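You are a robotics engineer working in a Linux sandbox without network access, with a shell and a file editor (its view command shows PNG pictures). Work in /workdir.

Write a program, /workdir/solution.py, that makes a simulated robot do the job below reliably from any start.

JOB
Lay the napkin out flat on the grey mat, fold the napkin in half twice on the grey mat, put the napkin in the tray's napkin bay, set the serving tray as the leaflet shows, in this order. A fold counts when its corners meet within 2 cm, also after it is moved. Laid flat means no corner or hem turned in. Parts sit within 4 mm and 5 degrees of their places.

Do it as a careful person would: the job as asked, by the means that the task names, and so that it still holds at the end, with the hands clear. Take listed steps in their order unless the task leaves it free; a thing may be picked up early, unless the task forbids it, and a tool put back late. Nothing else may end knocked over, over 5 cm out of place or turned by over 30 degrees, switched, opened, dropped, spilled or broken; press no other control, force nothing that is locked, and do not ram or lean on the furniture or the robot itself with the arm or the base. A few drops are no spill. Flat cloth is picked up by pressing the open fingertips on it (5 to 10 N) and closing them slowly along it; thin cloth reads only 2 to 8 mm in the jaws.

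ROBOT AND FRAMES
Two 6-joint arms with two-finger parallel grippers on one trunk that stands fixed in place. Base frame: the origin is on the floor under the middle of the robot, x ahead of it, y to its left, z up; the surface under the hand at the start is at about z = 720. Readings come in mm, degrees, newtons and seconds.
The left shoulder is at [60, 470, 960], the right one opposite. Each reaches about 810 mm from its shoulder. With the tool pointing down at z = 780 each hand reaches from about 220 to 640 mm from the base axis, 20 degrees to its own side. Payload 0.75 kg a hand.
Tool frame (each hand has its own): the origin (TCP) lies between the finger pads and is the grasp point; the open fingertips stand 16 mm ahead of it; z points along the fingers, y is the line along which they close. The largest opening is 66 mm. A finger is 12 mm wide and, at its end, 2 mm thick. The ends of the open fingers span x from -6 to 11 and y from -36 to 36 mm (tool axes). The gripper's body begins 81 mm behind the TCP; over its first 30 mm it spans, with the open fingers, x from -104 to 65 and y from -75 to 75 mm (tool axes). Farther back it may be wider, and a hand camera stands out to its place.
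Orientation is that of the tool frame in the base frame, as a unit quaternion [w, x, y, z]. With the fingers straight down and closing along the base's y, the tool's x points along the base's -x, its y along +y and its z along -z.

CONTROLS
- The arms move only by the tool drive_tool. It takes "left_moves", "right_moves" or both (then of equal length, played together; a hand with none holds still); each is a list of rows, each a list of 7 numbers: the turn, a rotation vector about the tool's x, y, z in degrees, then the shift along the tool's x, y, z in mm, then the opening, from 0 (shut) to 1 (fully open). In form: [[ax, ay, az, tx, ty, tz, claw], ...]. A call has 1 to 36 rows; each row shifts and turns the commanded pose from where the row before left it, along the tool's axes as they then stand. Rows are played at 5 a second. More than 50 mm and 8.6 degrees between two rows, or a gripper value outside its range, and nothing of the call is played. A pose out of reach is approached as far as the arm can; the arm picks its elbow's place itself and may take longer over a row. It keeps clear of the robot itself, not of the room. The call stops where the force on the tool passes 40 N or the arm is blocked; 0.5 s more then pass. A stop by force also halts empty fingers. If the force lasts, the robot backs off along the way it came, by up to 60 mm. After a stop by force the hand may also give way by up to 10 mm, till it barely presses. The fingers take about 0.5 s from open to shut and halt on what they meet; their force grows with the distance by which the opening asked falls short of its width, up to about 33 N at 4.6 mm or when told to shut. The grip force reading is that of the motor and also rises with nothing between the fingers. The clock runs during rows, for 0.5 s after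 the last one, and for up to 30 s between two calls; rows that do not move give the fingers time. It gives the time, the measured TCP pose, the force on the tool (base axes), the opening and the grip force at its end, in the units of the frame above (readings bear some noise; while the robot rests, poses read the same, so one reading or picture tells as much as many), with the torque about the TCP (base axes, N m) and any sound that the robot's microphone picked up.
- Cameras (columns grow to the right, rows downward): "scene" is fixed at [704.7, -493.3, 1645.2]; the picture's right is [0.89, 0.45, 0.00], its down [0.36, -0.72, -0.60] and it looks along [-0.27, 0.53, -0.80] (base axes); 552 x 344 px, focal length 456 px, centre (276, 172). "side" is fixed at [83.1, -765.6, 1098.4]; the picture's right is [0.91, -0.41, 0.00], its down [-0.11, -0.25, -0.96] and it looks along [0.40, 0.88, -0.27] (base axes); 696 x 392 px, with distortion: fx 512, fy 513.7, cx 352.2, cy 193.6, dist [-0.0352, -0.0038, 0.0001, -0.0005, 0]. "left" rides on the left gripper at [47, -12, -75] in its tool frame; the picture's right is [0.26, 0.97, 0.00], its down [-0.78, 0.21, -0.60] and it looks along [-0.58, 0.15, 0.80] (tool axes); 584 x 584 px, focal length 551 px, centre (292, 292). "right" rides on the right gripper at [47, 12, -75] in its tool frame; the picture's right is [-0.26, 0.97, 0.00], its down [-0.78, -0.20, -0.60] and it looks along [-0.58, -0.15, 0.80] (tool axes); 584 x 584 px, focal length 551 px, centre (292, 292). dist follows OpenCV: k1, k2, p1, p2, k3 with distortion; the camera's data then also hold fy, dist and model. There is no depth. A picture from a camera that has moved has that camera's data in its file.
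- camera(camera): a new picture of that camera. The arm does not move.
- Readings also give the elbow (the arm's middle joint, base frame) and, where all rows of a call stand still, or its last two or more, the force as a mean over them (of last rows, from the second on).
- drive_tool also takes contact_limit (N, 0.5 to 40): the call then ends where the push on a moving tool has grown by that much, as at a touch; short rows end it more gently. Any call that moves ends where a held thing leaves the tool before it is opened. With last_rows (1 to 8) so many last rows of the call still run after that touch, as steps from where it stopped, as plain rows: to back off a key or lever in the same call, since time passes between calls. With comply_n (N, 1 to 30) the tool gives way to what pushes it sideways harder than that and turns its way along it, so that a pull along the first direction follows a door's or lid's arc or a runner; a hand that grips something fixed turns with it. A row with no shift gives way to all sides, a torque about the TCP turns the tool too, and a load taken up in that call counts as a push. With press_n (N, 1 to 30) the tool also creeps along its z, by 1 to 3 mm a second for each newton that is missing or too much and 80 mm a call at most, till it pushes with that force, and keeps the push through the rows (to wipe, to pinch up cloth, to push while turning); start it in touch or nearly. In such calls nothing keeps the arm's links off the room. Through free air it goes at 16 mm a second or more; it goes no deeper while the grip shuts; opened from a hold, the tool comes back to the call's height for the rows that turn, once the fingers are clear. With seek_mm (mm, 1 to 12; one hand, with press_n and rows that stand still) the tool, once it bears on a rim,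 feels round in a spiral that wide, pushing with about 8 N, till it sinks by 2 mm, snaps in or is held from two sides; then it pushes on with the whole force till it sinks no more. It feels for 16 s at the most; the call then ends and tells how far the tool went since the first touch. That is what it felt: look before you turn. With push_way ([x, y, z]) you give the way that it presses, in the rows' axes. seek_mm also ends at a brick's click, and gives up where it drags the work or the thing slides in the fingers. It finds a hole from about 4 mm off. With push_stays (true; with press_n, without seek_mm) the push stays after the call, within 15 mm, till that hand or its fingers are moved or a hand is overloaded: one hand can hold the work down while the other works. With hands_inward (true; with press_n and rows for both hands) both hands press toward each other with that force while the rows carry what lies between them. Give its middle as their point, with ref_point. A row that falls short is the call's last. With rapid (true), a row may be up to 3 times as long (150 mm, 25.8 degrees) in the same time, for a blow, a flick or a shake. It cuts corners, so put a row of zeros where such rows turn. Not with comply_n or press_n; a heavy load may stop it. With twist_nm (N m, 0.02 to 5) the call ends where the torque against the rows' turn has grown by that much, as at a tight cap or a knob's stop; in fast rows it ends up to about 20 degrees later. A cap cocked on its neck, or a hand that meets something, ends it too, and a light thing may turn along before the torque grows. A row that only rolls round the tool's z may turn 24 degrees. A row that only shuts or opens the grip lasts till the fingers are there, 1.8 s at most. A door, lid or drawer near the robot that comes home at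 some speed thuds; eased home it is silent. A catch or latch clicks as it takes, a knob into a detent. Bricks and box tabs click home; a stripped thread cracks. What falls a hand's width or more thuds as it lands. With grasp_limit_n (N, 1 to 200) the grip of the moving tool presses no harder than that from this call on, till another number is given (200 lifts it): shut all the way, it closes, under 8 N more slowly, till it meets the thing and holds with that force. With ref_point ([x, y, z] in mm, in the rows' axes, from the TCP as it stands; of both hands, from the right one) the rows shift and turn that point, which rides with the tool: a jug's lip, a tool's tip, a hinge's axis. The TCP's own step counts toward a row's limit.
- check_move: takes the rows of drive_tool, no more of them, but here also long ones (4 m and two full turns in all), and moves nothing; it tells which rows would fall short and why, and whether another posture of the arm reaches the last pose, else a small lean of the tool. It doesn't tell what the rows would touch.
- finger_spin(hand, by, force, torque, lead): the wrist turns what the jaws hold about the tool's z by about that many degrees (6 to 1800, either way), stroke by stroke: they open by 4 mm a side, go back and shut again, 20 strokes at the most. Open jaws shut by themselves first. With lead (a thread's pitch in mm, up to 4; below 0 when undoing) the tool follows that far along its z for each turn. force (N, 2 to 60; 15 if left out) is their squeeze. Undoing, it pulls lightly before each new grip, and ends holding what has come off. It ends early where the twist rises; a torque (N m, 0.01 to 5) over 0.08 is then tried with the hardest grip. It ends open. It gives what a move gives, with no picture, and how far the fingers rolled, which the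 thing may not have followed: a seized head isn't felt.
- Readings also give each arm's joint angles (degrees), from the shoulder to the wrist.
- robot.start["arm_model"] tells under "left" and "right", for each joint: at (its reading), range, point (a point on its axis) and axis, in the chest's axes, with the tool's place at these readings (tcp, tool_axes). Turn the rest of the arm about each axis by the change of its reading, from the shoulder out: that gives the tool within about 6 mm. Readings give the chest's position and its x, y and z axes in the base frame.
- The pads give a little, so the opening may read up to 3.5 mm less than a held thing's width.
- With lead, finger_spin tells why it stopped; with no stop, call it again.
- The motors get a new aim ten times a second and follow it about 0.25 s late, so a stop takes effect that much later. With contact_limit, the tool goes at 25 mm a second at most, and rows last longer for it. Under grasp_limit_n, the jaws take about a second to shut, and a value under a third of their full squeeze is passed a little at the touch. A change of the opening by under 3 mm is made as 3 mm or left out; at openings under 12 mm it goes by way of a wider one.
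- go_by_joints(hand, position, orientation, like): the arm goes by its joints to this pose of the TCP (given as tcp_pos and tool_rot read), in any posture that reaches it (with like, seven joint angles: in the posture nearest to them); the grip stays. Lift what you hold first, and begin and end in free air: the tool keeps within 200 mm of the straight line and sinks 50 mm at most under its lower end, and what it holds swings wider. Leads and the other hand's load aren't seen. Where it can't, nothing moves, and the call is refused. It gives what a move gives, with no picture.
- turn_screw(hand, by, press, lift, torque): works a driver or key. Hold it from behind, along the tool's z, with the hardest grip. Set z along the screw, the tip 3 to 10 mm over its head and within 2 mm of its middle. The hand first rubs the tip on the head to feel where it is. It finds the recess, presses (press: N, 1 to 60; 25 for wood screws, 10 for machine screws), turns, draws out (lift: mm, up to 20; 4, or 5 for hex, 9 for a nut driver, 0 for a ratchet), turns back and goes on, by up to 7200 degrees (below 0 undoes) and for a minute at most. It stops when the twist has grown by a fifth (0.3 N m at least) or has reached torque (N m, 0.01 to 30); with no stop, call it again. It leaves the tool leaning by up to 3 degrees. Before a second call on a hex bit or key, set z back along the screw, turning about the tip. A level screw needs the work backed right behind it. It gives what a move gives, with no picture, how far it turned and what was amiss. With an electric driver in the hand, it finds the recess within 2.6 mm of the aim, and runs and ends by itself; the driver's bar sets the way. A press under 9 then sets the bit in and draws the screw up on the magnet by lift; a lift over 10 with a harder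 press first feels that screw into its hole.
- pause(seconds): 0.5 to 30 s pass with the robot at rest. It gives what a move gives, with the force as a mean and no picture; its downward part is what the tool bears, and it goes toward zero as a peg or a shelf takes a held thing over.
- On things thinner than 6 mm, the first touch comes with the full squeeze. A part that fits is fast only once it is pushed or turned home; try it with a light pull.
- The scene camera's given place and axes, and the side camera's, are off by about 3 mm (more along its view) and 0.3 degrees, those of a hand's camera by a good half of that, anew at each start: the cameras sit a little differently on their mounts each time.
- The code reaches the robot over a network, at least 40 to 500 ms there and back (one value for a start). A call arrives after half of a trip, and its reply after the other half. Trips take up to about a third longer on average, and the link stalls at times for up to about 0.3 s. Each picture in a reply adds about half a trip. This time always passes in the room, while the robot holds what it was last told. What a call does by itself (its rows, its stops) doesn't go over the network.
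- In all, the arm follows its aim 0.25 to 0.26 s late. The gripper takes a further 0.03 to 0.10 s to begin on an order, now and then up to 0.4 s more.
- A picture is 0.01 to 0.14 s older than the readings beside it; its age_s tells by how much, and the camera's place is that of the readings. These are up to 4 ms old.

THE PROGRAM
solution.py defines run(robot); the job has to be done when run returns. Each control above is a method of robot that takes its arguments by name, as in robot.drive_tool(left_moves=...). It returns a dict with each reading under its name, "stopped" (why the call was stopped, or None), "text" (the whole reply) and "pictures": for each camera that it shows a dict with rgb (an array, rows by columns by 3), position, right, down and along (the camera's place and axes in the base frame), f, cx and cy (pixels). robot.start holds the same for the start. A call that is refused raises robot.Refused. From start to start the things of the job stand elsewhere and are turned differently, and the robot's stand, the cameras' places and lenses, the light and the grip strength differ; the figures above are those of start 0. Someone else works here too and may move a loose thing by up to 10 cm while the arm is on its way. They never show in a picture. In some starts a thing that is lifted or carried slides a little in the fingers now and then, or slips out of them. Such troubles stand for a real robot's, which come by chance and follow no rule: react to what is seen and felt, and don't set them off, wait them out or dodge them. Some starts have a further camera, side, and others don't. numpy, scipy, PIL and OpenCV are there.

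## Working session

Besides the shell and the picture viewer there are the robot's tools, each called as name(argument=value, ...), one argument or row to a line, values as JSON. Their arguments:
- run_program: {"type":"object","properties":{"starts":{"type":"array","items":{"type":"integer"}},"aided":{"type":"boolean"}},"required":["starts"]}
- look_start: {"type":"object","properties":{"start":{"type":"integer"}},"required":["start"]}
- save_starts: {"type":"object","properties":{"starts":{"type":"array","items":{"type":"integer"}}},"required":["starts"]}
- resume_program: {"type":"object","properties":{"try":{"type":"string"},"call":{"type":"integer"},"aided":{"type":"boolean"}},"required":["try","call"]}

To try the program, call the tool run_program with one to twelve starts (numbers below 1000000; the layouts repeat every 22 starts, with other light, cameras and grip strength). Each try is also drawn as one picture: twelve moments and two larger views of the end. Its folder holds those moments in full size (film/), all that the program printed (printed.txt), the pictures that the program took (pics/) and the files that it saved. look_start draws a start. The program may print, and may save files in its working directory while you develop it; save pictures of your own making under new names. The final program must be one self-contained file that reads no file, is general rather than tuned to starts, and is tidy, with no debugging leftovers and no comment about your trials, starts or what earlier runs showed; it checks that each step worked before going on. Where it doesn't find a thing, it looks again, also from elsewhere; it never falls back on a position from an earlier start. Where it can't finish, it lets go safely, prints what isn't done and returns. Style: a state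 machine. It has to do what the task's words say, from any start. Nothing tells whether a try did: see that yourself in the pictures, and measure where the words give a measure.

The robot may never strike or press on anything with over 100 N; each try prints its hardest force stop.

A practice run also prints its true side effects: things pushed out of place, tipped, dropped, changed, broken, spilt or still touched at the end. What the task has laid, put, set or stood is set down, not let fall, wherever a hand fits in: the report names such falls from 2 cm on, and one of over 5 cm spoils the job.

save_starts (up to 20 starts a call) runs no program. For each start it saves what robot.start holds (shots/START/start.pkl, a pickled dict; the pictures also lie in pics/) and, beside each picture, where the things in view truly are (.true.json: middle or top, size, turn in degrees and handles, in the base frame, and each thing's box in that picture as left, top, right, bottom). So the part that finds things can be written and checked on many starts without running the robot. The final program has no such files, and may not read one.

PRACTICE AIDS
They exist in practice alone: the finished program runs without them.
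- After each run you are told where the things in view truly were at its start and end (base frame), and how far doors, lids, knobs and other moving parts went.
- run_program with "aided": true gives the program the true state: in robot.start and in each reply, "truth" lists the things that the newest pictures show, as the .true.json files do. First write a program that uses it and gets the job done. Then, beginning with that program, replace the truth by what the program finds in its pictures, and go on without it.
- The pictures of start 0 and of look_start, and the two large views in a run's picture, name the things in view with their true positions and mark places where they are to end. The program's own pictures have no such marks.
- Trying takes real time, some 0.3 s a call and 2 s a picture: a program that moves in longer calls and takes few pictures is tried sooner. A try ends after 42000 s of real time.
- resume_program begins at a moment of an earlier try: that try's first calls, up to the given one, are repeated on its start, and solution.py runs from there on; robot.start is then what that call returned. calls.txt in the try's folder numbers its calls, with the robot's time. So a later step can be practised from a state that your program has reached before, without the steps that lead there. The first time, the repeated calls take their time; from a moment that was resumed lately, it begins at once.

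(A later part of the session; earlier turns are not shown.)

```bash
cd /workdir; cat src/f_cloth.py
```

```text
# ------------------------------------------------------ handling the napkin

CLOTH = TABLE + 1       # where the fingertips meet flat cloth


class NapkinSteps:
    """The states that take the napkin from a heap to the tray's bay. Each returns the next one."""

    def look_down(self, spot, height=500.0, level=CLOTH, beyond=-np.inf, wide=False):
        """See the lying napkin from above: all of it that lies to the left of beyond."""
        arm, spot, views = self.left, at(spot, TABLE), []
        spots = [spot + heading(arm.azimuth(spot) + side) * 100 for side in (-90, 90)] if wide else [spot]
        while len(views) < len(spots):
            self.body.go(arm, arm.overlooking(spots[len(views)], height), speed=230)
            _D.tag = 'down'  #D
            views.append(self.body.view(arm))
            if len(views) == len(spots):
                napkin = Lying(views, level)
                hidden = napkin.hidden[napkin.hidden[:, 1] > beyond]
                if len(hidden) > 4 and len(views) < 6:
                    spots.append(at(hidden[np.argmax(norm(hidden[:, None] - spots).min(1))], TABLE))
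        self.napkin_place = napkin.frame.middle
        nap('   seen', False); log('   views', len(views), 'share', round(napkin.share, 2), 'size', napkin.frame.size, 'yaw', round(napkin.frame.yaw, 1), 'at', napkin.frame.middle[:2])  #D
        return napkin

    def look_round(self, arm, grip, level, distance):
        """See the lower end of the hanging napkin from three sides."""
        target = at(grip, level)
        stops = {angle: arm.sighting(target - heading(arm.azimuth(target) + angle) * distance, target)
                 for angle in range(-80, 81, 5)}
        stops = {angle: stop for angle, stop in stops.items() if stop and (90 if level > 1000 else 240) < stop[0][0] < 560}
        if not stops:
            raise Trouble("the hanging napkin cannot be looked at")
        least, most = min(stops) + 40, max(stops) - 40
        middle = np.clip(0, least, most) if least < most else (least + most) / 2
        views = []
        for angle in (middle - 40, middle, middle + 40):
            self.body.go(arm, stops[min(stops, key=lambda other: abs(other - angle))], speed=240)
            _D.tag = 'round!'  #D
            views.append(self.body.view(arm))
        hanging = Hanging(views, grip)
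        nap('   hang', False); log('   grip', grip, 'tip', hanging.tip, hanging.sure)  #D
        return hanging

    def rest(self, arm):
        return arm.aim((260, 300 * arm.side, 1050), 30, opening=JAW)

    def find_napkin(self):
        """Look for the napkin all over the table."""
        views = []
        for arm, ys in ((self.right, (-250, -50)), (self.left, (100, 350, 620))):
            self.body.go_both([self.rest(self.left)], [self.rest(self.right)], speed=230)
            for y in ys:
                self.body.go(arm, arm.overlooking(np.array([430, y, TABLE]), 500), speed=230)
                views.append(self.body.view(arm))
        self.napkin_place = Lying(views, TABLE + 15).frame.middle
        return "lift_napkin"

    def lift_napkin(self):
        """Pinch the napkin where it sticks out farthest, which is at a corner or near one."""
        body, left = self.body, self.left
        self.visits.clear()
        body.go(self.right, self.rest(self.right), speed=230)
        napkin = self.look_down(self.napkin_place, 420, BAY_FLOOR + 3)
        middle = napkin.points.mean(0)
        spots = napkin.points[napkin.depth(napkin.points) > (16 if self.tray.margin(middle) > 0 else 28)]
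        awkward = ((self.bay.margin(spots) < 32) & (self.tray.margin(spots) > -40) | (spots[:, 0] < 250)
                   | (norm((spots - left.shoulder)[:, :2]) > 650) | (norm(spots - self.missed) < 40))
        scores = (norm(spots - middle) if self.wanted is None else -norm(spots - self.wanted)) - 1000 * awkward
        spot = spots[scores.argmax()]
        if napkin.share > 0.6:
            # Held a little beside a corner, the napkin hangs with its side corners apart.
            spot = spots[np.argmax(scores - 1000 * (norm(spots - spot) < 25))]
        floor = BAY_FLOOR if self.bay.margin(spot) > 0 else TRAY_TOP if self.tray.margin(spot) > 0 else TABLE
        spot = self.missed = at(spot, floor + 1)
        body.pinch(left, spot, left.standing(spot, left.handy(spot, bearing(spot - middle), 50)), 40 if floor > TABLE else 58, within=5)
        self.missed, self.wanted = np.zeros(3), None
        body.go(left, left.aim(at(spot, TABLE + 120), 15), left.aim(at(middle, TABLE + 450), 60))
        self.napkin_place = np.array([360.0, 100.0, TABLE])
        return "take_hem"

    def hands(self):
        """The hand that holds the napkin, and the other one."""
        for arm in self.body.arms:
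            if arm.holds:
                return arm, self.body.other(arm)
        raise Trouble("the napkin slipped from the hand")

    def hang_up(self, holder, taker):
        """Hold the napkin so that its tip hangs before the other hand's camera, and see it there."""
        high = np.array([320.0, 130.0 * holder.side, 1400.0 if holder is self.left else 1560.0])
        self.body.move({holder: [holder.aim(high, 80)], taker: [self.rest(taker)]})
        for _ in range(2):
            try:
                hanging = self.look_round(taker, holder.place, 1100, 340)
                rise = min(1100 - hanging.tip[2], 1570 - high[2])
                if abs(rise) < 50 and hanging.sure:
                    return hanging
            except Trouble:
                rise = -150
            high = high + rise * UP
            self.body.go(holder, holder.aim(high, 80))
        return self.look_round(taker, holder.place, 1110, 340)

    def shake_out(self):
        """Shake the hanging napkin, in case its lower end is caught in a fold."""
        self.body.go(self.left, self.left.aim((360, 130, 1300), 75))
        self.body.shake(self.left, heading(self.left.azimuth(self.left.place) + 90) * 70)
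        return "take_hem"

    def pass_tip(self):
        """Let the napkin hang from one hand, and take its lowest tip, a corner, with the other."""
        body, (holder, taker) = self.body, self.hands()
        hanging, side = self.hang_up(holder, taker), holder.side
        spot = hanging.tip + np.clip(hanging.section(15)[0] - hanging.tip, -8, 15) * [0.7, 0.7, 1]
        half = hanging.section(27)[1]
        R = min((taker.nearest_attitude(spot - 25 * UP, 155, roll) for roll in (0, -30, 30, -55, 55)),
                key=lambda axes: max(abs(axes[:, 1] @ half), 12))
        log('   half', half, 'across', round(abs(R[:, 1] @ half)))  #D
        self.close_on(taker, spot - R[:, 2] * 3, R, R[:, 2] * 60 + 10 * UP)
        length, low, high = holder.place[2] - taker.place[2], taker.place, np.array([340.0, 40.0 * side, 1410.0])
        body.move({holder: [holder.aim(low + length * np.array([0, 0.65 * side, 0.4]), 60),
                            holder.aim(high + length * np.array([0, 0.6 * side, -0.55]), 50)],
                   taker: [taker.aim(low + [0, -20 * side, 40], 110), taker.aim(high, 90)]})
        body.grip(holder, JAW)
        body.go(holder, holder.aim(holder.place + [-30, 100 * side, -60], 50))
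        return "take_hem"

    def close_on(self, arm, grip, R, way):
        """Come along a way to hanging cloth and close on it."""
        lean, roll, side = arm.stance(grip, R)
        before = (grip - way, R if arm.reaches(grip - way, R) else arm.nearest_attitude(grip - way, lean, roll, side), JAW)
        self.body.go(arm, before)
        _D.tag = 'near!'; self.body.view(arm)  #D
        self.body.go(arm, (grip - unit(way) * 6, R, JAW), speed=120)
        self.body.settle(arm, grip, within=3)
        _D.tag = 'at!'; self.body.view(arm)  #D
        self.body.grip(arm, 0, 2)
        show(arm, '   closed')  #D
        if not arm.holds:
            self.body.go(arm, before)
            raise Trouble("the fingers missed the hanging napkin")

    def take_hem(self):
        """With one corner in the left hand, take a hem close to the opposite corner, where it hangs singly."""
        left, right = self.left, self.right
        if self.hands()[0] is right:
            return "pass_tip"
        self.body.go(left, left.aim((340, 40, 1460), 90))
        try:
            hanging = self.look_round(right, left.place, 980, 290)
        except Trouble:
            hanging = None
        if not hanging or left.place[2] - hanging.tip[2] < 1.17 * NAPKIN:
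            return "pass_tip" if self.visits["shake_out"] else "shake_out"
        middle, half = hanging.section(48)
        options = []
        for hem in (middle + half, middle - half):
            for off in range(-40, 41, 10):
                for lean in (115, 100, 85, 70):
                    yaw = bearing(middle - hem) + off
                    R = facing(yaw, lean)
                    grip = hanging.tip + (hem - hanging.tip) * 0.5 + R[:, 2] * 4
                    if right.reaches(grip, R) and right.reaches(grip - R[:, 2] * 70, R):
                        awkward = max(0, abs(wrap(yaw - right.azimuth(grip) - 10)) - 30)
                        options.append((abs(off) + 0.5 * (115 - lean) + 0.6 * awkward, grip, R))
        if not options:
            raise Trouble("no hem of the hanging napkin is within reach")
        _, grip, R = min(options, key=lambda option: option[0])
        log('   section', middle, half, 'grip', grip, 'yaw', round(bearing(R[:, 2])))  #D
        self.close_on(right, grip, R, R[:, 2] * 70)
        return "lay_double"

    def lay_double(self):
        """Lay the napkin down doubled on a slant, which leaves a neighbour of the right hand's corner bare."""
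        body, left, right = self.body, self.left, self.right
        chord = min(norm(left.place - right.place), 456)
        radius = 765 + np.clip(0.75 * (self.mat.middle[1] - 520), -120, 0)
        low = np.array([330.0, 20.0, 1020.0])
        lefts = [left.aim(low + (chord - 15) * unit([0.1, 0.4, 0.9]), 80),
                 left.aim(low + [0, 40, 10] + (chord - 15) * unit([0.2, 0.9, 0.5]), 50, -50)]
        rights = [right.rolled(low, 130, -80), right.rolled(low + [0, 40, 10], 110, -90)]
        for azimuth, height, slack in ((72, 315, 8), (68.5, 265, 8), (61, 140, 8), (57, 45, 36)):
            way = heading(azimuth)
            lefts.append(left.aim(at(right.shoulder + way * (radius + chord - slack), TABLE + height), 0, azimuth - 180))
            rights.append(right.rolled(at(right.shoulder + way * radius, TABLE + max(height, 180)), 70, -90))
        body.go_both(lefts[:3], rights[:3], speed=170)
        body.wait(0.5)
        nap('hung')  #D
        body.go_both(lefts[3:], rights[3:], speed=130)
        if not left.holds or not right.holds:
            raise Trouble("the napkin slipped from a hand")
        self.bare_side = bearing(left.tips - right.tips) + 118
        body.grip(left, JAW, 2)
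        body.go(left, left.aim(left.place + [0, 30, 120]))
        return "take_neighbour"

    def take_neighbour(self):
        body, left, right = self.body, self.left, self.right
        napkin = self.look_down(right.tips + heading(self.bare_side - 63) * 240, 400, beyond=np.inf)
        corner, hems, cut = napkin.corner(self.bare_side)
        held, free = sorted(hems, key=lambda hem: -hem @ unit(right.tips - corner))
        log('   corner', corner, 'cut', round(cut), 'apart', round(norm(corner - right.tips)), 'held', round(bearing(held)), round(bearing(right.tips - corner)))  #D
        spot = corner + free * 33 + held * 14
        if (cut > 26.5 or not 0.55 < norm(corner - right.tips) / NAPKIN < 1.1 or self.tray.margin(spot) > -32
                or held @ unit(at(right.tips - corner, 0)) < 0.9):
            self.wanted = corner + heading(self.bare_side - 30) * 150
            raise Trouble("no neighbouring corner lies bare")
        try:
            body.pinch(left, spot, left.standing(spot, bearing(held)), 40, within=4)
        except Trouble:
            spot = spot + free * 8 + held * 6
            body.pinch(left, spot, left.standing(spot, bearing(held)), 50, within=4)
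        body.go(left, left.aim(left.place + 80 * UP + 20 * held, 0, bearing(held)), speed=120)
        return "lay_flat"

    def lay_flat(self):
        """Hold the napkin up by two neighbouring corners and draw it down toward the robot."""
        body, left, right = self.body, self.left, self.right
        far, near = right.within_reach(min(645, self.mat.middle[0] + 150), 768), right.within_reach(312, 686)
        back = unit(at(far - near, 0))
        across = np.cross(UP, back)

        def pair(p, lean, roll, drop=0.0):
            return left.aim(p + across * 335 - drop * UP, 0, bearing(-across)), right.rolled(p, lean, roll)

        high = pair(far + 400 * UP, 70, -165)
        body.go_both([left.aim((520, 450, 1080), 0, -100), high[0]], [right.rolled((500, 120, 1100), 70, -130), high[1]], speed=170)
        body.wait(1.5)
        nap('curtain')  #D
        body.go_both(*zip(pair(far - back * 22 + 370 * UP, 70, -165), pair((far + near) / 2 + 200 * UP, 60, -160),
                          pair(near + back * 52 + 72 * UP, 48, -150, 15), pair(near + 42 * UP, 40, -150, 2)), speed=150)
        nap('laid')  #D
        if not left.holds or not right.holds:
            raise Trouble("the napkin slipped from a hand")
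        body.grip(right, 30, 2)
        body.go(right, (right.place - right.pose[1][:, 2] * 90 - back * 20, None, None))
        body.smooth_out(left, back * 14)
        body.go(right, self.rest(right), speed=230)
        self.napkin_place = near + (back + across) * NAPKIN / 2
        return "spread"

    def clearance(self, outline):
        """How far an outline keeps inside the mat and off the tray."""
        return np.minimum(self.mat.margin(outline), -self.tray.margin(outline)).min(-1)

    def pressable(self, spots):
        return (self.tray.margin(spots) < -45) & (norm((spots - self.left.shoulder)[..., :2]) < 640) & (spots[..., 0] > 235)

    def shift(self, napkin, size, cost):
        """Slide the napkin by that spot and way which bring it to the frame of least cost; it turns as it trails the fingers."""
        frame = napkin.frame
        spots = napkin.points[np.abs(napkin.depth(napkin.points) - 32) < CELL]
        spots = spots[self.pressable(spots)]
        if not len(spots):
            raise Trouble("the napkin cannot be slid from where it lies")
        spots = spots[np.unique(bearing(spots - frame.middle) // 9, return_index=True)[1], None, None]
        lever, lead = norm(spots - frame.middle), bearing(spots - frame.middle)
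        skew, run = np.arange(-56.0, 57, 4)[:, None], np.arange(20.0, 330, 8)
        trail = lever + frame.size @ frame.size / 12 / lever
        turned = skew - 2 * np.degrees(np.arctan(np.tan(np.radians(skew) / 2) * np.exp(-run / trail)))
        goals = spots + heading(lead + skew) * run[:, None]
        ends = Frame(goals - heading(lead + turned) * lever[..., None], frame.yaw + turned, size)
        costs = cost(ends) + 0.02 * run + 0.006 * skew ** 2 + 1e4 * ~self.pressable(goals)
< truncated lines 267-407 >
...irst"
            outs = unit(hem[[0, -1]] - hem[[-1, 0]])
            spots = np.array([hem[end * 34] + np.cross(unit(hem[end] - hem[end * 70]), UP) * 30 * end for end in (1, -1)])
            goals = spots + (outs + self.crease * 0.3) * (lack + 25)
            free = np.flatnonzero(self.pressable(spots) & self.pressable(goals))
            if pulls == 3 or lack < 0 or not len(free):
                break
            end = free[pulls % len(free)]
            self.body.slide(left, spots[end], goals[end])
        raise Trouble("the left hem does not lie open")

    def fold_first(self):
        """Lift the napkin by the line between the hands and draw it down taut, so that the halves lie on each other."""
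        body, left, right = self.body, self.left, self.right
        far, near = right.within_reach(min(595, self.tray.middle[0] + 212), 762), right.within_reach(336, 712)
        way, span, rise = unit(near - far), NAPKIN - 55, 10
        crease = np.cross(way, UP)
        R = turn(0, 0, wrap(bearing(crease) - bearing(left.pose[1][:, 1]) + 90, 180)) @ left.pose[1]

        def pair(share, height):
            grip = at(far + (near - far) * share, TABLE + height)
            lean = np.interp(height, (36, 58, 84), (48, 58, 72))
            ahead = span + TIP * np.sin(np.radians(lean))
            return left.poised(grip + crease * ahead + rise * UP, R), right.pointing(grip, bearing(crease), lean)

        level = right.tips + unit(at(left.tips - right.tips, 0)) * span + rise * UP
        body.go(left, left.poised(level, left.pose[1]), speed=130)
        body.go_both([left.poised(at(level, TABLE + 205 + rise), left.pose[1]), pair(0.0, 205)[0]],
                     [right.pointing(at(right.place, TABLE + 205), bearing(self.crease), 72), pair(0.0, 205)[1]], speed=130)
        body.wait(1.0)
        nap('hang'); log('   span', round(norm(left.tips - right.tips)), round(span), left.force, right.force, left.width, right.width)  #D
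        keys = (0.03, 172), (0.18, 156), (0.42, 136), (0.62, 102), (0.8, 62), (0.93, 40), (1.0, 36)
        body.go_both(*zip(*[pair(*key) for key in keys]), speed=100)
        nap('laid')  #D
        if not left.holds or not right.holds:
            raise Trouble("the napkin slipped from a hand")
        body.grip(right, 30, 2)
        body.go(right, *[(right.place - crease * back + up * UP, right.pose[1], None) for back, up in ((34, 4), (48, 75))], speed=130)
        body.go(right, self.rest(right), speed=230)
        nap('free')  #D
        body.go(left, left.poised(at(left.tips + way * 20, TABLE + 16), left.pose[1]), speed=80)
        body.let_go(left, way * 15)
        self.napkin_place, self.napkin_yaw = near + crease * NAPKIN / 2 - way * NAPKIN / 4, bearing(-way)
        return "settle_strip"

    def look_at_folded(self, size):
        """See the folded napkin, whose frame has its x axis pointing away from the last fold, and check its size."""
        napkin = self.look_down(self.napkin_place, 480, wide=size[1] > 300)
        frame = napkin.align(self.napkin_yaw)
        self.napkin_yaw = frame.yaw
        if np.abs(frame.size - size).max() > 40:
            raise Trouble("the fold is not straight")
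        return napkin

    def strip_room(self, frame):
        """How much room is to spare, at the tightest place, for folding the strip where it lies."""
        shoulder = at(self.left.shoulder, TABLE)
        return np.min([self.clearance(frame.outline) - 6, -self.tray.margin(frame.place(45, -NAPKIN / 2)) - 62,
                       568 - norm(frame.place(45, -NAPKIN / 2 - 150) - shoulder),
                       625 - norm(frame.place(45, NAPKIN / 2 + 120) - shoulder), frame.place(-NAPKIN / 4, 150)[..., 0] - 310], 0)

    def settle_strip(self):
        """Slide the folded strip wholly onto the mat, to where the hand can fold it."""
        for _ in range(5):
            self.strip = self.look_at_folded((NAPKIN / 2, NAPKIN))
            log('   room', round(self.strip_room(self.strip.frame)))  #D
            if self.strip_room(self.strip.frame) > 0:
                return "check_strip"
            self.shift(self.strip, (NAPKIN / 2, NAPKIN), lambda frame: -2 * np.minimum(self.strip_room(frame), 22))
        raise Trouble("the folded strip cannot be brought onto the mat")

    def overhang(self, napkin, spot, yaw, hem):
        """The folded napkin's length that way through a spot, and how far it reaches past the hem of its top layer."""
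        length, end = napkin.extent(spot, yaw)
        return length, wrap(end - 10 - (0 if self.red_hems[hem] else CHECK / 2), CHECK) + 10

    def check_strip(self):
        """Check that the corners meet at both ends of the strip."""
        frame, self.strip_gaps = self.strip.frame, {}
        for hem, side in (("right", -1), ("left", 1)):
            spot = frame.place(frame.size[0] / 2 - 56, side * (frame.size[1] / 2 - 56))
            width, bare = self.overhang(self.strip, spot, frame.yaw, "far")
            if width + 0.5 * bare < 174 and self.visits["check_strip"] < 4:
                # The crease has flopped back onto the strip.
                log('   flopped', hem, round(width))  #D
                self.body.wipe(self.left, frame.place(frame.size[0] / 2 + 205 - 2 * width, side * 160, CLOTH), -heading(frame.yaw))
                return "settle_strip"
            self.strip_gaps[hem] = np.array([self.overhang(self.strip, spot, frame.yaw + 90 * side, hem)[1], max(bare, 2 * width - NAPKIN, 2 * (178 - width))])
            log('   strip', hem, round(width), round(bare), self.strip_gaps[hem])  #D
        rel('strip', heading(frame.yaw + 90))  #D
        if max(map(norm, self.strip_gaps.values())) > O('strip', 16):
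            raise Trouble("the corners of the first fold do not meet")
        return "take_end"

    def take_edge(self, spot, way, depth, slant, least):
        """Raise an arch in the edge that faces against that way, and close on all its layers; returns where it was taken."""
        body, left, side = self.body, self.left, np.cross(way, UP)
        R = left.standing(spot + way * 26, bearing(way))
        self.level = body.arch(left, spot + way * 26, R)
        body.go(left, (left.place + 55 * UP - way * 25 + side * 12, R, JAW))
        _D.tag = 'arch!'  #D
        mouth = arch_mouth(body.view(left), at(spot + side * 8, TABLE), way) + side * 2.5
        body.scoop(left, at(mouth, self.level + 1.5), way, depth, slant)
        body.check_grip(left, least, -way * 25)
        return mouth

    def take_end(self):
        """Take the strip's right end near its corners."""
        corners, edge = self.strip.corners()[0], self.strip.hem(self.strip.frame.yaw + 180)
        way = unit(edge[20:170].mean(0) - edge[-170:-20].mean(0))
        rel('start', way)  #D
        end, goal = (corners[first] + unit(corners[last] - corners[first]) * 137 for first, last in ((0, 1), (3, 2)))
        mouth = self.take_edge(end, way, 10, 45, 1.55)
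        self.fold = mouth, way, (goal - mouth) @ way, 4 + 0.4 * (end - mouth) @ np.cross(way, UP)
        return "fold_second"

    def fold_second(self):
        """Carry the strip's right end over onto its left one, turned so that the side that is not held trails."""
        body, left, (mouth, way, length, aside) = self.body, self.left, self.fold

        def stop(run, height, pitch, yaw=0.0):
            spot = mouth + (way + np.cross(way, UP) * aside / length) * run
            return left.poised(at(spot, TABLE + height), facing(bearing(way) - 90 + yaw, 0, pitch))

        body.go(left, stop(25, 40, 36), speed=100); pic(body, left, 'lifted')  #D
        y = V('yaw2', 0, 25)  #D
        keys = (75, 75, 20, 0), (190, 165, 0, y), (250, 130, -15, y), (308, 72, -30, y / 2)
        body.go(left, *[stop(*key) for key in keys], speed=100)
        pic(body, left, 'nearly')  #D
        body.trace(left, [stop(*key)[:2] for key in np.linspace(keys[-1], (length - 16, 18, -34, 0), 7)[1:]])
        nap('laid2'); rel('laid', way); log('   tips', round((left.tips - mouth) @ way - length), round((left.tips - mouth) @ np.cross(way, UP)), round(left.tips[2]), round(length))  #D
        pic(body, left, 'landed')  #D
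        body.let_go(left, way * 25)
        self.napkin_place, self.napkin_yaw = self.strip.frame.middle + way * NAPKIN / 4, bearing(way)
        self.flaps = 0
        return "check_square"

    def look_at_square(self, level):
        """See the twice folded napkin from four sides; returns its frame and its heights on a grid from its inmost corner."""
        left, views = self.left, []
        out = heading(left.azimuth(self.napkin_place))
        for back, aside in ((60, -60), (160, 0), (60, 60)):
            eyes = [self.napkin_place + 350 * UP - out * (back + more) + np.cross(UP, out) * aside for more in range(0, 300, 20)]
            stops = filter(None, (left.sighting(eye, self.napkin_place, bearing(out)) for eye in eyes))
            self.body.go(left, next(stops, None) or left.overlooking(self.napkin_place, 400), speed=230)
            _D.tag = 'stereo'  #D
            views.append(self.body.view(left))
        self.body.go(left, left.overlooking(self.napkin_place, 450, (0, 90, -90, 155, -155)), speed=230)
        _D.tag = 'stereo'  #D
        views.append(self.body.view(left))
        self.square = Lying(views + views[-1:] * 3, level + 5)      # the view from straight above outvotes the others
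        frame = self.square.align(self.napkin_yaw)
        self.napkin_place, self.napkin_yaw = frame.middle, frame.yaw
        steps = np.arange(0, NAPKIN / 2, CELL)
        nap('square', False); rel('end', heading(frame.yaw)); log('   frame', frame.middle, frame.size, round(frame.yaw))  #D
        return frame, relief(views, frame.place(steps - frame.size[0] / 2, frame.size[1] / 2 - steps[:, None], level))

    def corner_gap(self, heights):
        """How far apart the four corners of the folded napkin lie, at the most."""
        frame = self.square.frame
        spot = frame.place(frame.size[0] / 2 - 48, 48 - frame.size[1] / 2)
        length, bare_end = self.overhang(self.square, spot, frame.yaw, "right")
        width, bare_side = self.overhang(self.square, spot, frame.yaw - 90, "near")
        gap = np.hypot(max(bare_end + self.strip_gaps["right"][0], 2 * (length - 185)), max(bare_side, 1.4 * (width - 184)))
        log('   GAP', round(gap), 'true', max(gaps()) if _D.truth else '', np.round([length, bare_end, width, bare_side]), 'inside', np.percentile(heights[28:-4, 25:-4], (50, 90, 98)), 'corner', np.median(heights[-12:-4, -12:-4]))  #D
        return gap

    def check_square(self):
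        """Check that the halves lie flat on each other; the corner that was not held may lie turned back on top."""
        frame, heights = self.look_at_square(TABLE)
        steps = np.arange(len(heights)) * CELL
        rise = (heights - np.minimum.accumulate(np.where(steps > 24, heights, np.inf), 1))[:, steps < 110]
        raised = (rise.max(1) > 7) & (steps < 168)
        row = np.flatnonzero(~raised & (steps >= 90))[0] - 13
        if steps[row] > 64 and self.flaps < 3:
            crest = rise[row].argmax()
            edge = np.flatnonzero(rise[row, :crest] < rise[row, crest] / 2)[-1]
            self.flap = steps[edge], steps[row], heights[row, crest] - rise[row, crest]
            log('   flap', np.array(self.flap), heights[row, 10:55].astype(int).tolist())  #D
            return "open_flap"
        if self.corner_gap(heights) > O('square', 24):
            raise Trouble("the corners of the second fold do not meet")
        return "stow"

    def open_flap(self):
        """Take the turned corner by its hem and lay it out."""
        body, left, frame, (u, v, base) = self.body, self.left, self.square.frame, self.flap
        self.flaps += 1

        def place(u, v, height):
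            return frame.place(u - frame.size[0] / 2, frame.size[1] / 2 - v, TABLE + height)

        body.nip(left, place(u + 11, v - 3, base + 3), facing(frame.yaw - 72, 0, 6), 44)
        first, last = np.array([u + 11, v - 3, base + 3, 18, 6]), np.array([np.hypot(u, v) + 2, 24, 14, 88, -42])
        arc = np.array([10, 6, 0.45 * norm((last - first)[:2]), 0, 0])
        keys = [first + (last - first) * (1 - np.cos(angle)) / 2 + arc * np.sin(angle) for angle in np.linspace(0, np.pi, 13)[1:]]
        for stretch in (keys[:-2], keys[-2:]):
            body.trace(left, [left.poised(place(*key[:3]), facing(frame.yaw - 90 + key[3], 0, key[4]))[:2] for key in stretch])
        pic(body, left, 'opened'); log('   arc', round(arc[2]), 'end', left.tips - place(*last[:3]))  #D
        nap('laid3')  #D
        body.let_go(left, heading(frame.yaw + 90) * 25)
        return "check_square"

    def stow(self):
        """Take the folded napkin by its fold and draw it over the tray's rim into the bay, as far as the hand reaches."""
        body, left, frame, bay = self.body, self.left, self.square.frame, self.bay
        edge, way = frame.place(-frame.size[0] / 2, 0, self.level), heading(frame.yaw)
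        if self.visits["stow"] == 1 and V('plain', 1, 0, 1):
            body.scoop(left, edge - 0.5 * UP, way, 18, 55)
            body.check_grip(left, 2.15, -way * 25)
        else:
            self.take_edge(at(edge, CLOTH), way, 18, 55, 2.15)
        nap('pinched3'); rel('pinched', way)  #D
        ys = np.arange(min(bay.own(edge)[1] - 60, 250), -91, -5)
        last = ys[norm((bay.place(0, ys) - left.shoulder)[:, :2]) < 672][-1]
        stops = [left.poised(at(edge - way * 10, TABLE + 55), facing(frame.yaw - 90, 0, 30))]
        stops += [left.poised(bay.place(0, y, TABLE + height), facing(bay.yaw, 0, 25))
                  for y, height in ((ys[0], 62), (135, 68), ((135 + last) / 2, 58), (last, 24))]
        body.go(left, *stops, speed=90)
        nap('in')  #D
        body.let_go(left)
        self.napkin_place, self.napkin_yaw, self.nudges = bay.place(0, last + 85), bay.yaw + 90, 0
        return "check_bay"

    def check_bay(self):
        """Slide the napkin until it lies wholly in the bay."""
        body, bay = self.body, self.bay
        frame, heights = self.look_at_square(BAY_FLOOR)
        log('   bay margin', round(bay.margin(self.square.outline).min()), bay.own(frame.middle), round(frame.yaw - 90 - bay.yaw), np.percentile(heights[15:-8, 25:-8], (50, 90, 98)))  #D
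        if bay.margin(self.square.outline).min() > 3 or self.nudges > 3:
            if self.corner_gap(heights) > O('bay', 17):
                raise Trouble("the corners have shifted on the way to the bay")
            return "find_parts"
        way = bay.middle - frame.middle
        spot = frame.middle + unit(way) * 52 + (BAY_FLOOR + 2 - TABLE) * UP
        arm, self.nudges = self.nearest_arm(spot + way), self.nudges + 1
        body.go(body.other(arm), self.rest(body.other(arm)), speed=230)
        body.slide(arm, spot, spot + way)
        body.go(arm, self.rest(arm), speed=230)
        return "check_bay"
```

```bash
cd /workdir; cat tools/seq.py; cat plan.json; cat mk.sh; cat src/h_job.py; cat dev/main.py
```

```text
"""seq.py RUN: the states of each start, abbreviated"""
import re,glob,sys
A=dict(survey='S',lift_napkin='L',take_hem='h',pass_tip='p',lay_double='D',take_neighbour='N',lay_flat='F',spread='s',hand_over_hem='O',pinch_hem='o',fold_first='1',settle_strip='e',take_end='t',open_flap='f',find_napkin='?',find_parts='P',seat_part='+',check_tray='C',press_cap='^',fold_second='2',check_square='c',stow='W',check_bay='B',recover='',shake_out='k',check_strip='v')
for f in sorted(glob.glob(f'/workdir/runs/{sys.argv[1]}_*/log.txt'),key=lambda f:int(f.split('start')[1].split('/')[0])):
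    o=''
    for l in open(f):
        m=re.match(r'\[(\d+)\] == (\w+)',l)
        if m: o+=(f' [{m[1]}]' if m[2] in('lift_napkin',) else '')+A.get(m[2],'')
        if '!!' in l: o+='!'
    print(f.split('/')[3][9:],o[:170])
{"all":{"troubles":30,"real":2100,"until":"find_parts"},"queue":[]}
cd /workdir; F=""; for n in "$@"; do F="$F dev/$n.py"; done; cat src/[a-y]_*.py src/z_dev.py $F > solution.py; python3 -m py_compile solution.py


# ------------------------------------------------------------------ the job

# For each pair of survey pictures and each hand: place, lean and yaw.
SURVEY = [(((300, 330, 1080), -10, -30), ((230, -280, 1050), -5, 10)),
          (((250, 170, 1060), 0, 10), ((330, -330, 1020), -15, 60)),
          (((430, 330, 980), -15, -95), ((260, -170, 940), 5, -20)),
          (((330, 110, 940), 15, -40), ((470, -330, 960), 0, 110)),
          (((300, 420, 1150), -15, -5), ((300, -40, 1030), 5, 20)),
          (((480, 380, 1200), -25, 100), ((380, -60, 930), 25, 70)),
          (((400, 30, 960), 20, 0), ((300, -400, 1000), 0, 30)),
          (((480, 120, 1000), 10, -130), ((380, -330, 900), 15, 40))]

# Where the job goes on after a trouble in each state.
FALLBACK = dict(survey="survey", find_napkin="find_napkin", lift_napkin="find_napkin", shake_out="take_hem", pass_tip="take_hem", take_hem="take_hem",
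                lay_double="take_hem", take_neighbour="lift_napkin", lay_flat="take_hem", spread="lift_napkin",
                mark_hem="spread", hand_over_hem="spread", pinch_hem="spread", fold_first="spread", settle_strip="lift_napkin", check_strip="lift_napkin", take_end="settle_strip",
                fold_second="settle_strip", check_square="lift_napkin", open_flap="check_square", stow="check_square", check_bay="lift_napkin",
                find_parts="find_parts", choose_way="find_parts", aim_at_seat="find_parts", take_part="find_parts",
                carry_part="put_back", seat_part="put_back", stand_part="put_back", put_back="find_parts",
                check_part="find_parts", press_cap="find_parts", check_tray="find_parts")
# How often these states are tried before the napkin is taken up anew.
TRIES = dict(pass_tip=8, take_hem=12, spread=3, settle_strip=6, check_square=7)


class Job(NapkinSteps, TraySteps):
    """The state machine."""

    def __init__(self, body):
        self.body, self.left, self.right = body, body.left, body.right
        self.tray = self.mat = self.napkin_place = None
        self.napkin_yaw, self.red_hems = 0.0, {}
        self.troubles, self.fallback, self.visits = 0, "survey", Counter()
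        self.missed, self.wanted = np.zeros(3), None
        self.parts = all_parts()

    @property
    def bay(self):
        return Frame(self.tray.place(-40, 0), self.tray.yaw, (232, 250))

    def survey(self):
        """Look at the table from many sides, calibrate the arms by it and find the tray and the mat."""
        body, views = self.body, []
        for left, right in SURVEY:
            body.go_both([self.left.aim(*left, JAW)], [self.right.aim(*right, JAW)], speed=240)
            views += [body.view(arm) for arm in body.arms]
        miss, rays = calibrate(body.arms, views)
        if miss > 0.6 or min(rays) < 100:
            raise Trouble("the hands' pictures do not fit together")
        self.tray = find_tray(views)
        self.mat = find_mat(views, self.tray)
        self.napkin_place = Lying(views, TABLE + 25).frame.middle
        body.move({arm: [arm.aim((490, 190 * arm.side, 960), 20)] for arm in body.arms})
        for arm in body.arms:
            body.feel_friction(arm)
        return "lift_napkin"

    def free_hands(self, keeper=None):
        """Set down what the hands hold, but for the keeper, and raise them."""
        body = self.body
        for arm in body.arms:
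            if arm is keeper:
                continue
            if arm.holds and not keeper:
                out = at(arm.place - arm.shoulder, 0)
                spot = arm.shoulder + unit(out) * min(norm(out), 710)
                if arm.place[2] > TABLE + 250:
                    spot = arm.within_reach(420, 700 if arm is self.right else 400)
                body.go(arm, (at(spot, min(arm.place[2], TABLE + 60)), None, None), speed=130)
            body.grip(arm, JAW, 2)
            body.go(arm, arm.aim(at(arm.place + [0, 60 * arm.side, 0], max(arm.place[2], TABLE + 200)), 40))

    def recover(self):
        """Make ready for the state that follows a trouble."""
        holder = next((arm for arm in self.body.arms if arm.holds), None)
        if self.fallback == "put_back" and self.part.is_in(self.move[0]):
            return self.fallback
        if self.fallback in ("find_parts", "put_back"):
            for arm in self.body.arms:
                if arm.opening == 0:
                    self.body.grip(arm, min(arm.width + 14, JAW), 2)
            return "find_parts"
        if self.fallback == "take_hem" and holder:
            self.free_hands(holder)
            self.body.go(holder, holder.aim(at(holder.place, max(holder.place[2], TABLE + 300)), 70))
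            return self.fallback
        self.free_hands()
        return "lift_napkin" if self.fallback == "take_hem" else self.fallback

    def run(self, state="survey"):
        while state and self.troubles <= O('troubles', 40):
            _D.state = state; _D.tag = ''; save_state(self, state); log(f'== {state} t={_D.now} real={time.time() - _D.t0:.0f}')  #D
            if state == O('until', None) and _D.calls > _D.begun: return  #D
            self.visits[state] += 1
            if self.visits[state] > TRIES.get(state, np.inf):
                log('!!', state, 'too often')  #D
                self.troubles, self.fallback, state = self.troubles + 1, "lift_napkin", "recover"
            try:
                state = getattr(self, state)()
            except (Trouble, self.body.robot.Refused) as trouble:
                print(f"{state}: {trouble}")
                log('!!', state, trouble)  #D
                self.troubles, self.fallback, state = self.troubles + 1, FALLBACK.get(state, self.fallback), "recover"
def order():
    """options of this run; resumed runs take theirs in turn from the queue"""
    plan = json.load(open('/workdir/plan.json')); opt = dict(plan.get('all', {}))
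    if _D.first['time'] > 1:
        for n, o in enumerate(plan['queue']):
            if o['start'] != start_no(): continue
            try: os.mkdir(f'/workdir/var/{n}'); opt.update(o); break
            except FileExistsError: pass
        else: raise SystemError('no order')
    return opt
def O(key, default): return _D.opt.get(key, default)
def run(robot):
    _D.first = dict(robot.start); _D.opt = order(); job = Job(dev_body(robot)); state = 'survey'
    if 'state' in _D.opt: state = load_state(job, _D.opt['state']); state = O('begin', state); job.troubles = 0
    _D.begun = _D.calls; log('options', _D.opt)
    try: job.run(state)
    except Exception: log(traceback.format_exc()); print(traceback.format_exc()[-40:])
    log(f'== end t={_D.now} real={time.time() - _D.t0:.0f}')
```

```bash
cd /workdir; sed -n 262,412p src/f_cloth.py
```

```text
        trail = lever + frame.size @ frame.size / 12 / lever
        turned = skew - 2 * np.degrees(np.arctan(np.tan(np.radians(skew) / 2) * np.exp(-run / trail)))
        goals = spots + heading(lead + skew) * run[:, None]
        ends = Frame(goals - heading(lead + turned) * lever[..., None], frame.yaw + turned, size)
        costs = cost(ends) + 0.02 * run + 0.006 * skew ** 2 + 1e4 * ~self.pressable(goals)
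        best = np.unravel_index(costs.argmin(), costs.shape)
        log('   shift', spots[best[0], 0, 0], goals[best], 'skew', skew[best[1]], 'to', ends.middle[best], round(ends.yaw[best]))  #D
        self.body.slide(self.left, spots[best[0], 0, 0], goals[best], turned[best])
        self.napkin_place, self.napkin_yaw = ends.middle[best], ends.yaw[best]

    def pull(self, napkin, way, moved=0.0):
        """Slide the napkin straight that way by its leading edge."""
        way, middle = at(way, 0), napkin.points.mean(0) + moved
        spots = napkin.points[napkin.depth(napkin.points) > 30] + moved
        spots = spots[self.pressable(spots) & self.pressable(spots + way)]
        if not len(spots):
            raise Trouble("the napkin cannot be slid from where it lies")
        spot = spots[np.argmax((spots - middle) @ way - 2 * norm(np.cross(spots - middle, way)))]
        log('   pull', spot, way)  #D
        self.body.slide(self.left, spot, spot + way)
        self.napkin_place = napkin.frame.middle + moved + way

    def flat_cost(self, frame):
        """The open napkin should lie clear on the mat, and close to the right arm."""
        return 0.07 * norm(frame.middle - self.right.shoulder) - np.minimum(self.clearance(frame.outline), 24) \
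            + np.maximum(240 - frame.corners[..., 0].min(-1), 0)

    def turn_out(self, corner, out, cut):
        """Lift a corner that lies tucked under, and set it down tip first."""
        body, left = self.body, self.left
        spot = corner - out * (2 * cut + 14)
        yaws = [left.handy(spot, bearing(out), most) for most in (90, 60, 45, 30, 15, 0)]
        R = left.standing(spot, next((yaw for yaw in yaws if left.can_stand(spot, yaw)), yaws[-1]))
        body.pinch(left, spot, R, 50, within=4)
        body.go(left, left.poised(spot + out * 20 + 45 * UP, turn(np.cross(out, UP) * 25) @ R), speed=100)
        nap('ear'); pic(body, left, 'ear')  #D
        body.go(left, left.poised(spot + out * 12 + 24 * UP, R), speed=100)
        body.smooth_out(left, -out * 20)

    def spread(self):
        """Slide the napkin onto the mat and work out its ripples and turned corners."""
        tugs = stretches = 0
        ears = np.zeros(4, int)
        for _ in range(16):
            napkin = self.look_down(self.napkin_place, wide=True)
            if napkin.share < (0.84 if tugs else 0.7):
                raise Trouble("the napkin does not lie open")
            if self.clearance(napkin.outline) < 6:
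                self.shift(napkin, (NAPKIN, NAPKIN), self.flat_cost)
                continue
            corners, hems, cuts = napkin.corners()
            lacks = NAPKIN - norm(corners - np.roll(corners, 1, 0))
            short, long = sorted(corners[2:] - corners[:2], key=norm)
            log('   sides', NAPKIN - lacks, 'cuts', np.round(cuts), 'diagonals', round(norm(short)), round(norm(long)))  #D
            open_wide, worst = napkin.share > 0.94 and lacks.max() < 12, cuts.argmax()
            if cuts.max() < 13 and norm(long) - norm(short) > 10 and stretches < 2:
                # Ripples shorten one diagonal; they are drawn out from both of its ends.
                stretches, way = stretches + 1, unit(short) * 50
                self.pull(napkin, way)
                self.pull(napkin, -way, moved=way)
            elif open_wide and cuts.max() < 13:
                self.flat = napkin
                return "mark_hem"
            elif open_wide and ears[worst] < 4:
                ears[worst] += 1
                out = -unit(hems[worst].sum(0))
                log('   ear', worst, ears[worst])  #D
                spot = corners[worst] - out * (2 * cuts[worst] + 20)
                if norm((spot - self.left.shoulder)[:2]) > 665:
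                    self.pull(napkin, unit(at(self.left.shoulder - spot, 0)) * 70)
                elif ears[worst] % 2 and self.left.can_stand(spot + out * 35, self.left.handy(spot, bearing(out) + 90)):
                    self.body.wipe(self.left, spot, out)
                else:
                    self.turn_out(corners[worst], out, cuts[worst])
            elif tugs < 2 and not open_wide:
                tugs, worst = tugs + 1, np.argmax(cuts + np.maximum(lacks, np.roll(lacks, -1)).clip(0))
                self.pull(napkin, unit(napkin.frame.middle - corners[worst]) * 80)
            else:
                break
        raise Trouble("the napkin does not lie flat")

    def pinch_middle(self, spot, across, R, flat=True):
        """Pinch the napkin close by a spot on its middle line, which has a red stripe on one side and a light one on the other."""
        body, left = self.body, self.left
        if flat:
            body.go(left, (spot - R[:, 2] * TIP + 50 * UP, R, JAW), speed=180)
            _D.tag = 'line!'  #D
            red = red_stripe(body.view(left), spot + UP, across)
            self.red_side = self.red_side or np.sign(red)
            log('   line off', round(wrap(red - self.red_side * CHECK / 4, CHECK), 1))  #D
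            spot = spot + across * wrap(red - self.red_side * CHECK / 4, CHECK)
        body.pinch(left, spot, R, 40 if flat else 50, within=1.5)
        nap('pinched')  #D

    def mark_hem(self):
        """Pinch a crease into the middle of the left hem, so that it bends just there when the right one is raised."""
        body, left, corners = self.body, self.left, self.flat.corners()[0]
        self.crease, self.red_side = unit(corners[2:].mean(0) - corners[:2].mean(0)), None
        yaw, spot = bearing(self.crease), corners[2:].mean(0) - self.crease * 18
        # Each hem halves a stripe, and the opposite hem one of the other colour.
        for first, second, way in (("left", "right", yaw), ("far", "near", yaw - 90)):
            ends = [self.flat.extent(corners.mean(0) + heading(out) * 125, out)[1] for out in (way, way + 180)]
            self.red_hems[first] = abs(wrap(ends[0], CHECK)) < abs(wrap(ends[1], CHECK))
            self.red_hems[second] = not self.red_hems[first]
            log('   hems', first, wrap(np.array(ends), CHECK))  #D
        if left.can_stand(spot, yaw):
            self.pinch_middle(spot, np.cross(self.crease, UP), left.standing(spot, yaw))
            if V('stand', 1, 1, 0, 0):
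                body.let_go(left)
            else:
                body.smooth_out(left, np.zeros(3))
        return "hand_over_hem"

    def hand_over_hem(self):
        """Pinch the middle of the right hem and give it, doubled, to the right hand."""
        body, left, right, crease = self.body, self.left, self.right, self.crease
        yaw, spot = bearing(crease), self.flat.corners()[0][:2].mean(0) + crease * 14
        self.pinch_middle(spot, np.cross(crease, UP), left.standing(spot, yaw - 180, 15))
        meeting = next(p for p in spot - np.outer(range(4, 500, 2), crease) if norm((p - right.shoulder)[:2]) < 766)
        raised, R = at(meeting, TABLE + 210), left.pose[1]
        grip, level, _ = right.pointing(raised - 22 * UP, yaw, 76)
        body.go_both([left.poised(at(spot, TABLE + 105), R), left.poised(at(spot, raised[2]), R), left.poised(raised, facing(yaw - 180, 35))],
                     [(grip - level[:, 2] * gap, level, JAW) for gap in (170, 140, 100)], speed=110)
        body.settle(left, raised - left.pose[1][:, 2] * TIP, tries=1)
        nap('offered')  #D
        self.close_on(right, left.tips - 20 * UP - level[:, 2] * 3, level, level[:, 2] * 85)
        body.grip(left, 40, 2)
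        body.go(left, (left.place + crease * 40 + 60 * UP, None, JAW))
        return "pinch_hem"

    def pinch_hem(self):
        """Pinch the middle of the left hem too; a pleat in it is first drawn out by a corner."""
        left, right = self.left, self.right
        for pulls in range(4):
            napkin = self.look_down(right.tips + self.crease * 250, beyond=right.tips[1] + 220)
            hem = napkin.hem(bearing(self.crease))
            lack, middle = NAPKIN - len(hem), len(hem) // 2
            log('   corners', hem[0], hem[-1], len(hem))  #D
            if lack > 150:
                break
            if -16 < lack < (32 if V('stand', 1, 1, 0, 0) else 16):
                ways = unit(hem[[middle - 50, middle + 10]] - hem[[middle - 10, middle + 50]])
                across = unit(ways.sum(0))
                spot = hem[middle] + np.cross(across, UP) * 17
                self.pinch_middle(spot, across, left.standing(spot, bearing(across) + 90), flat=ways[0] @ ways[1] > 0.97 and not V('stand', 1, 1, 0, 0))
                return "fold_first"
            outs = unit(hem[[0, -1]] - hem[[-1, 0]])
            spots = np.array([hem[end * 34] + np.cross(unit(hem[end] - hem[end * 70]), UP) * 30 * end for end in (1, -1)])
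            goals = spots + (outs + self.crease * 0.3) * (lack + 25)
            free = np.flatnonzero(self.pressable(spots) & self.pressable(goals))
            if pulls == 3 or lack < 0 or not len(free):
```

```bash
cd /workdir; sed -i "s/check_strip='v')/check_strip='v',mark_hem='m')/" tools/seq.py; rm -rf var/*; sh mk.sh main
```

```text
(no output)
```

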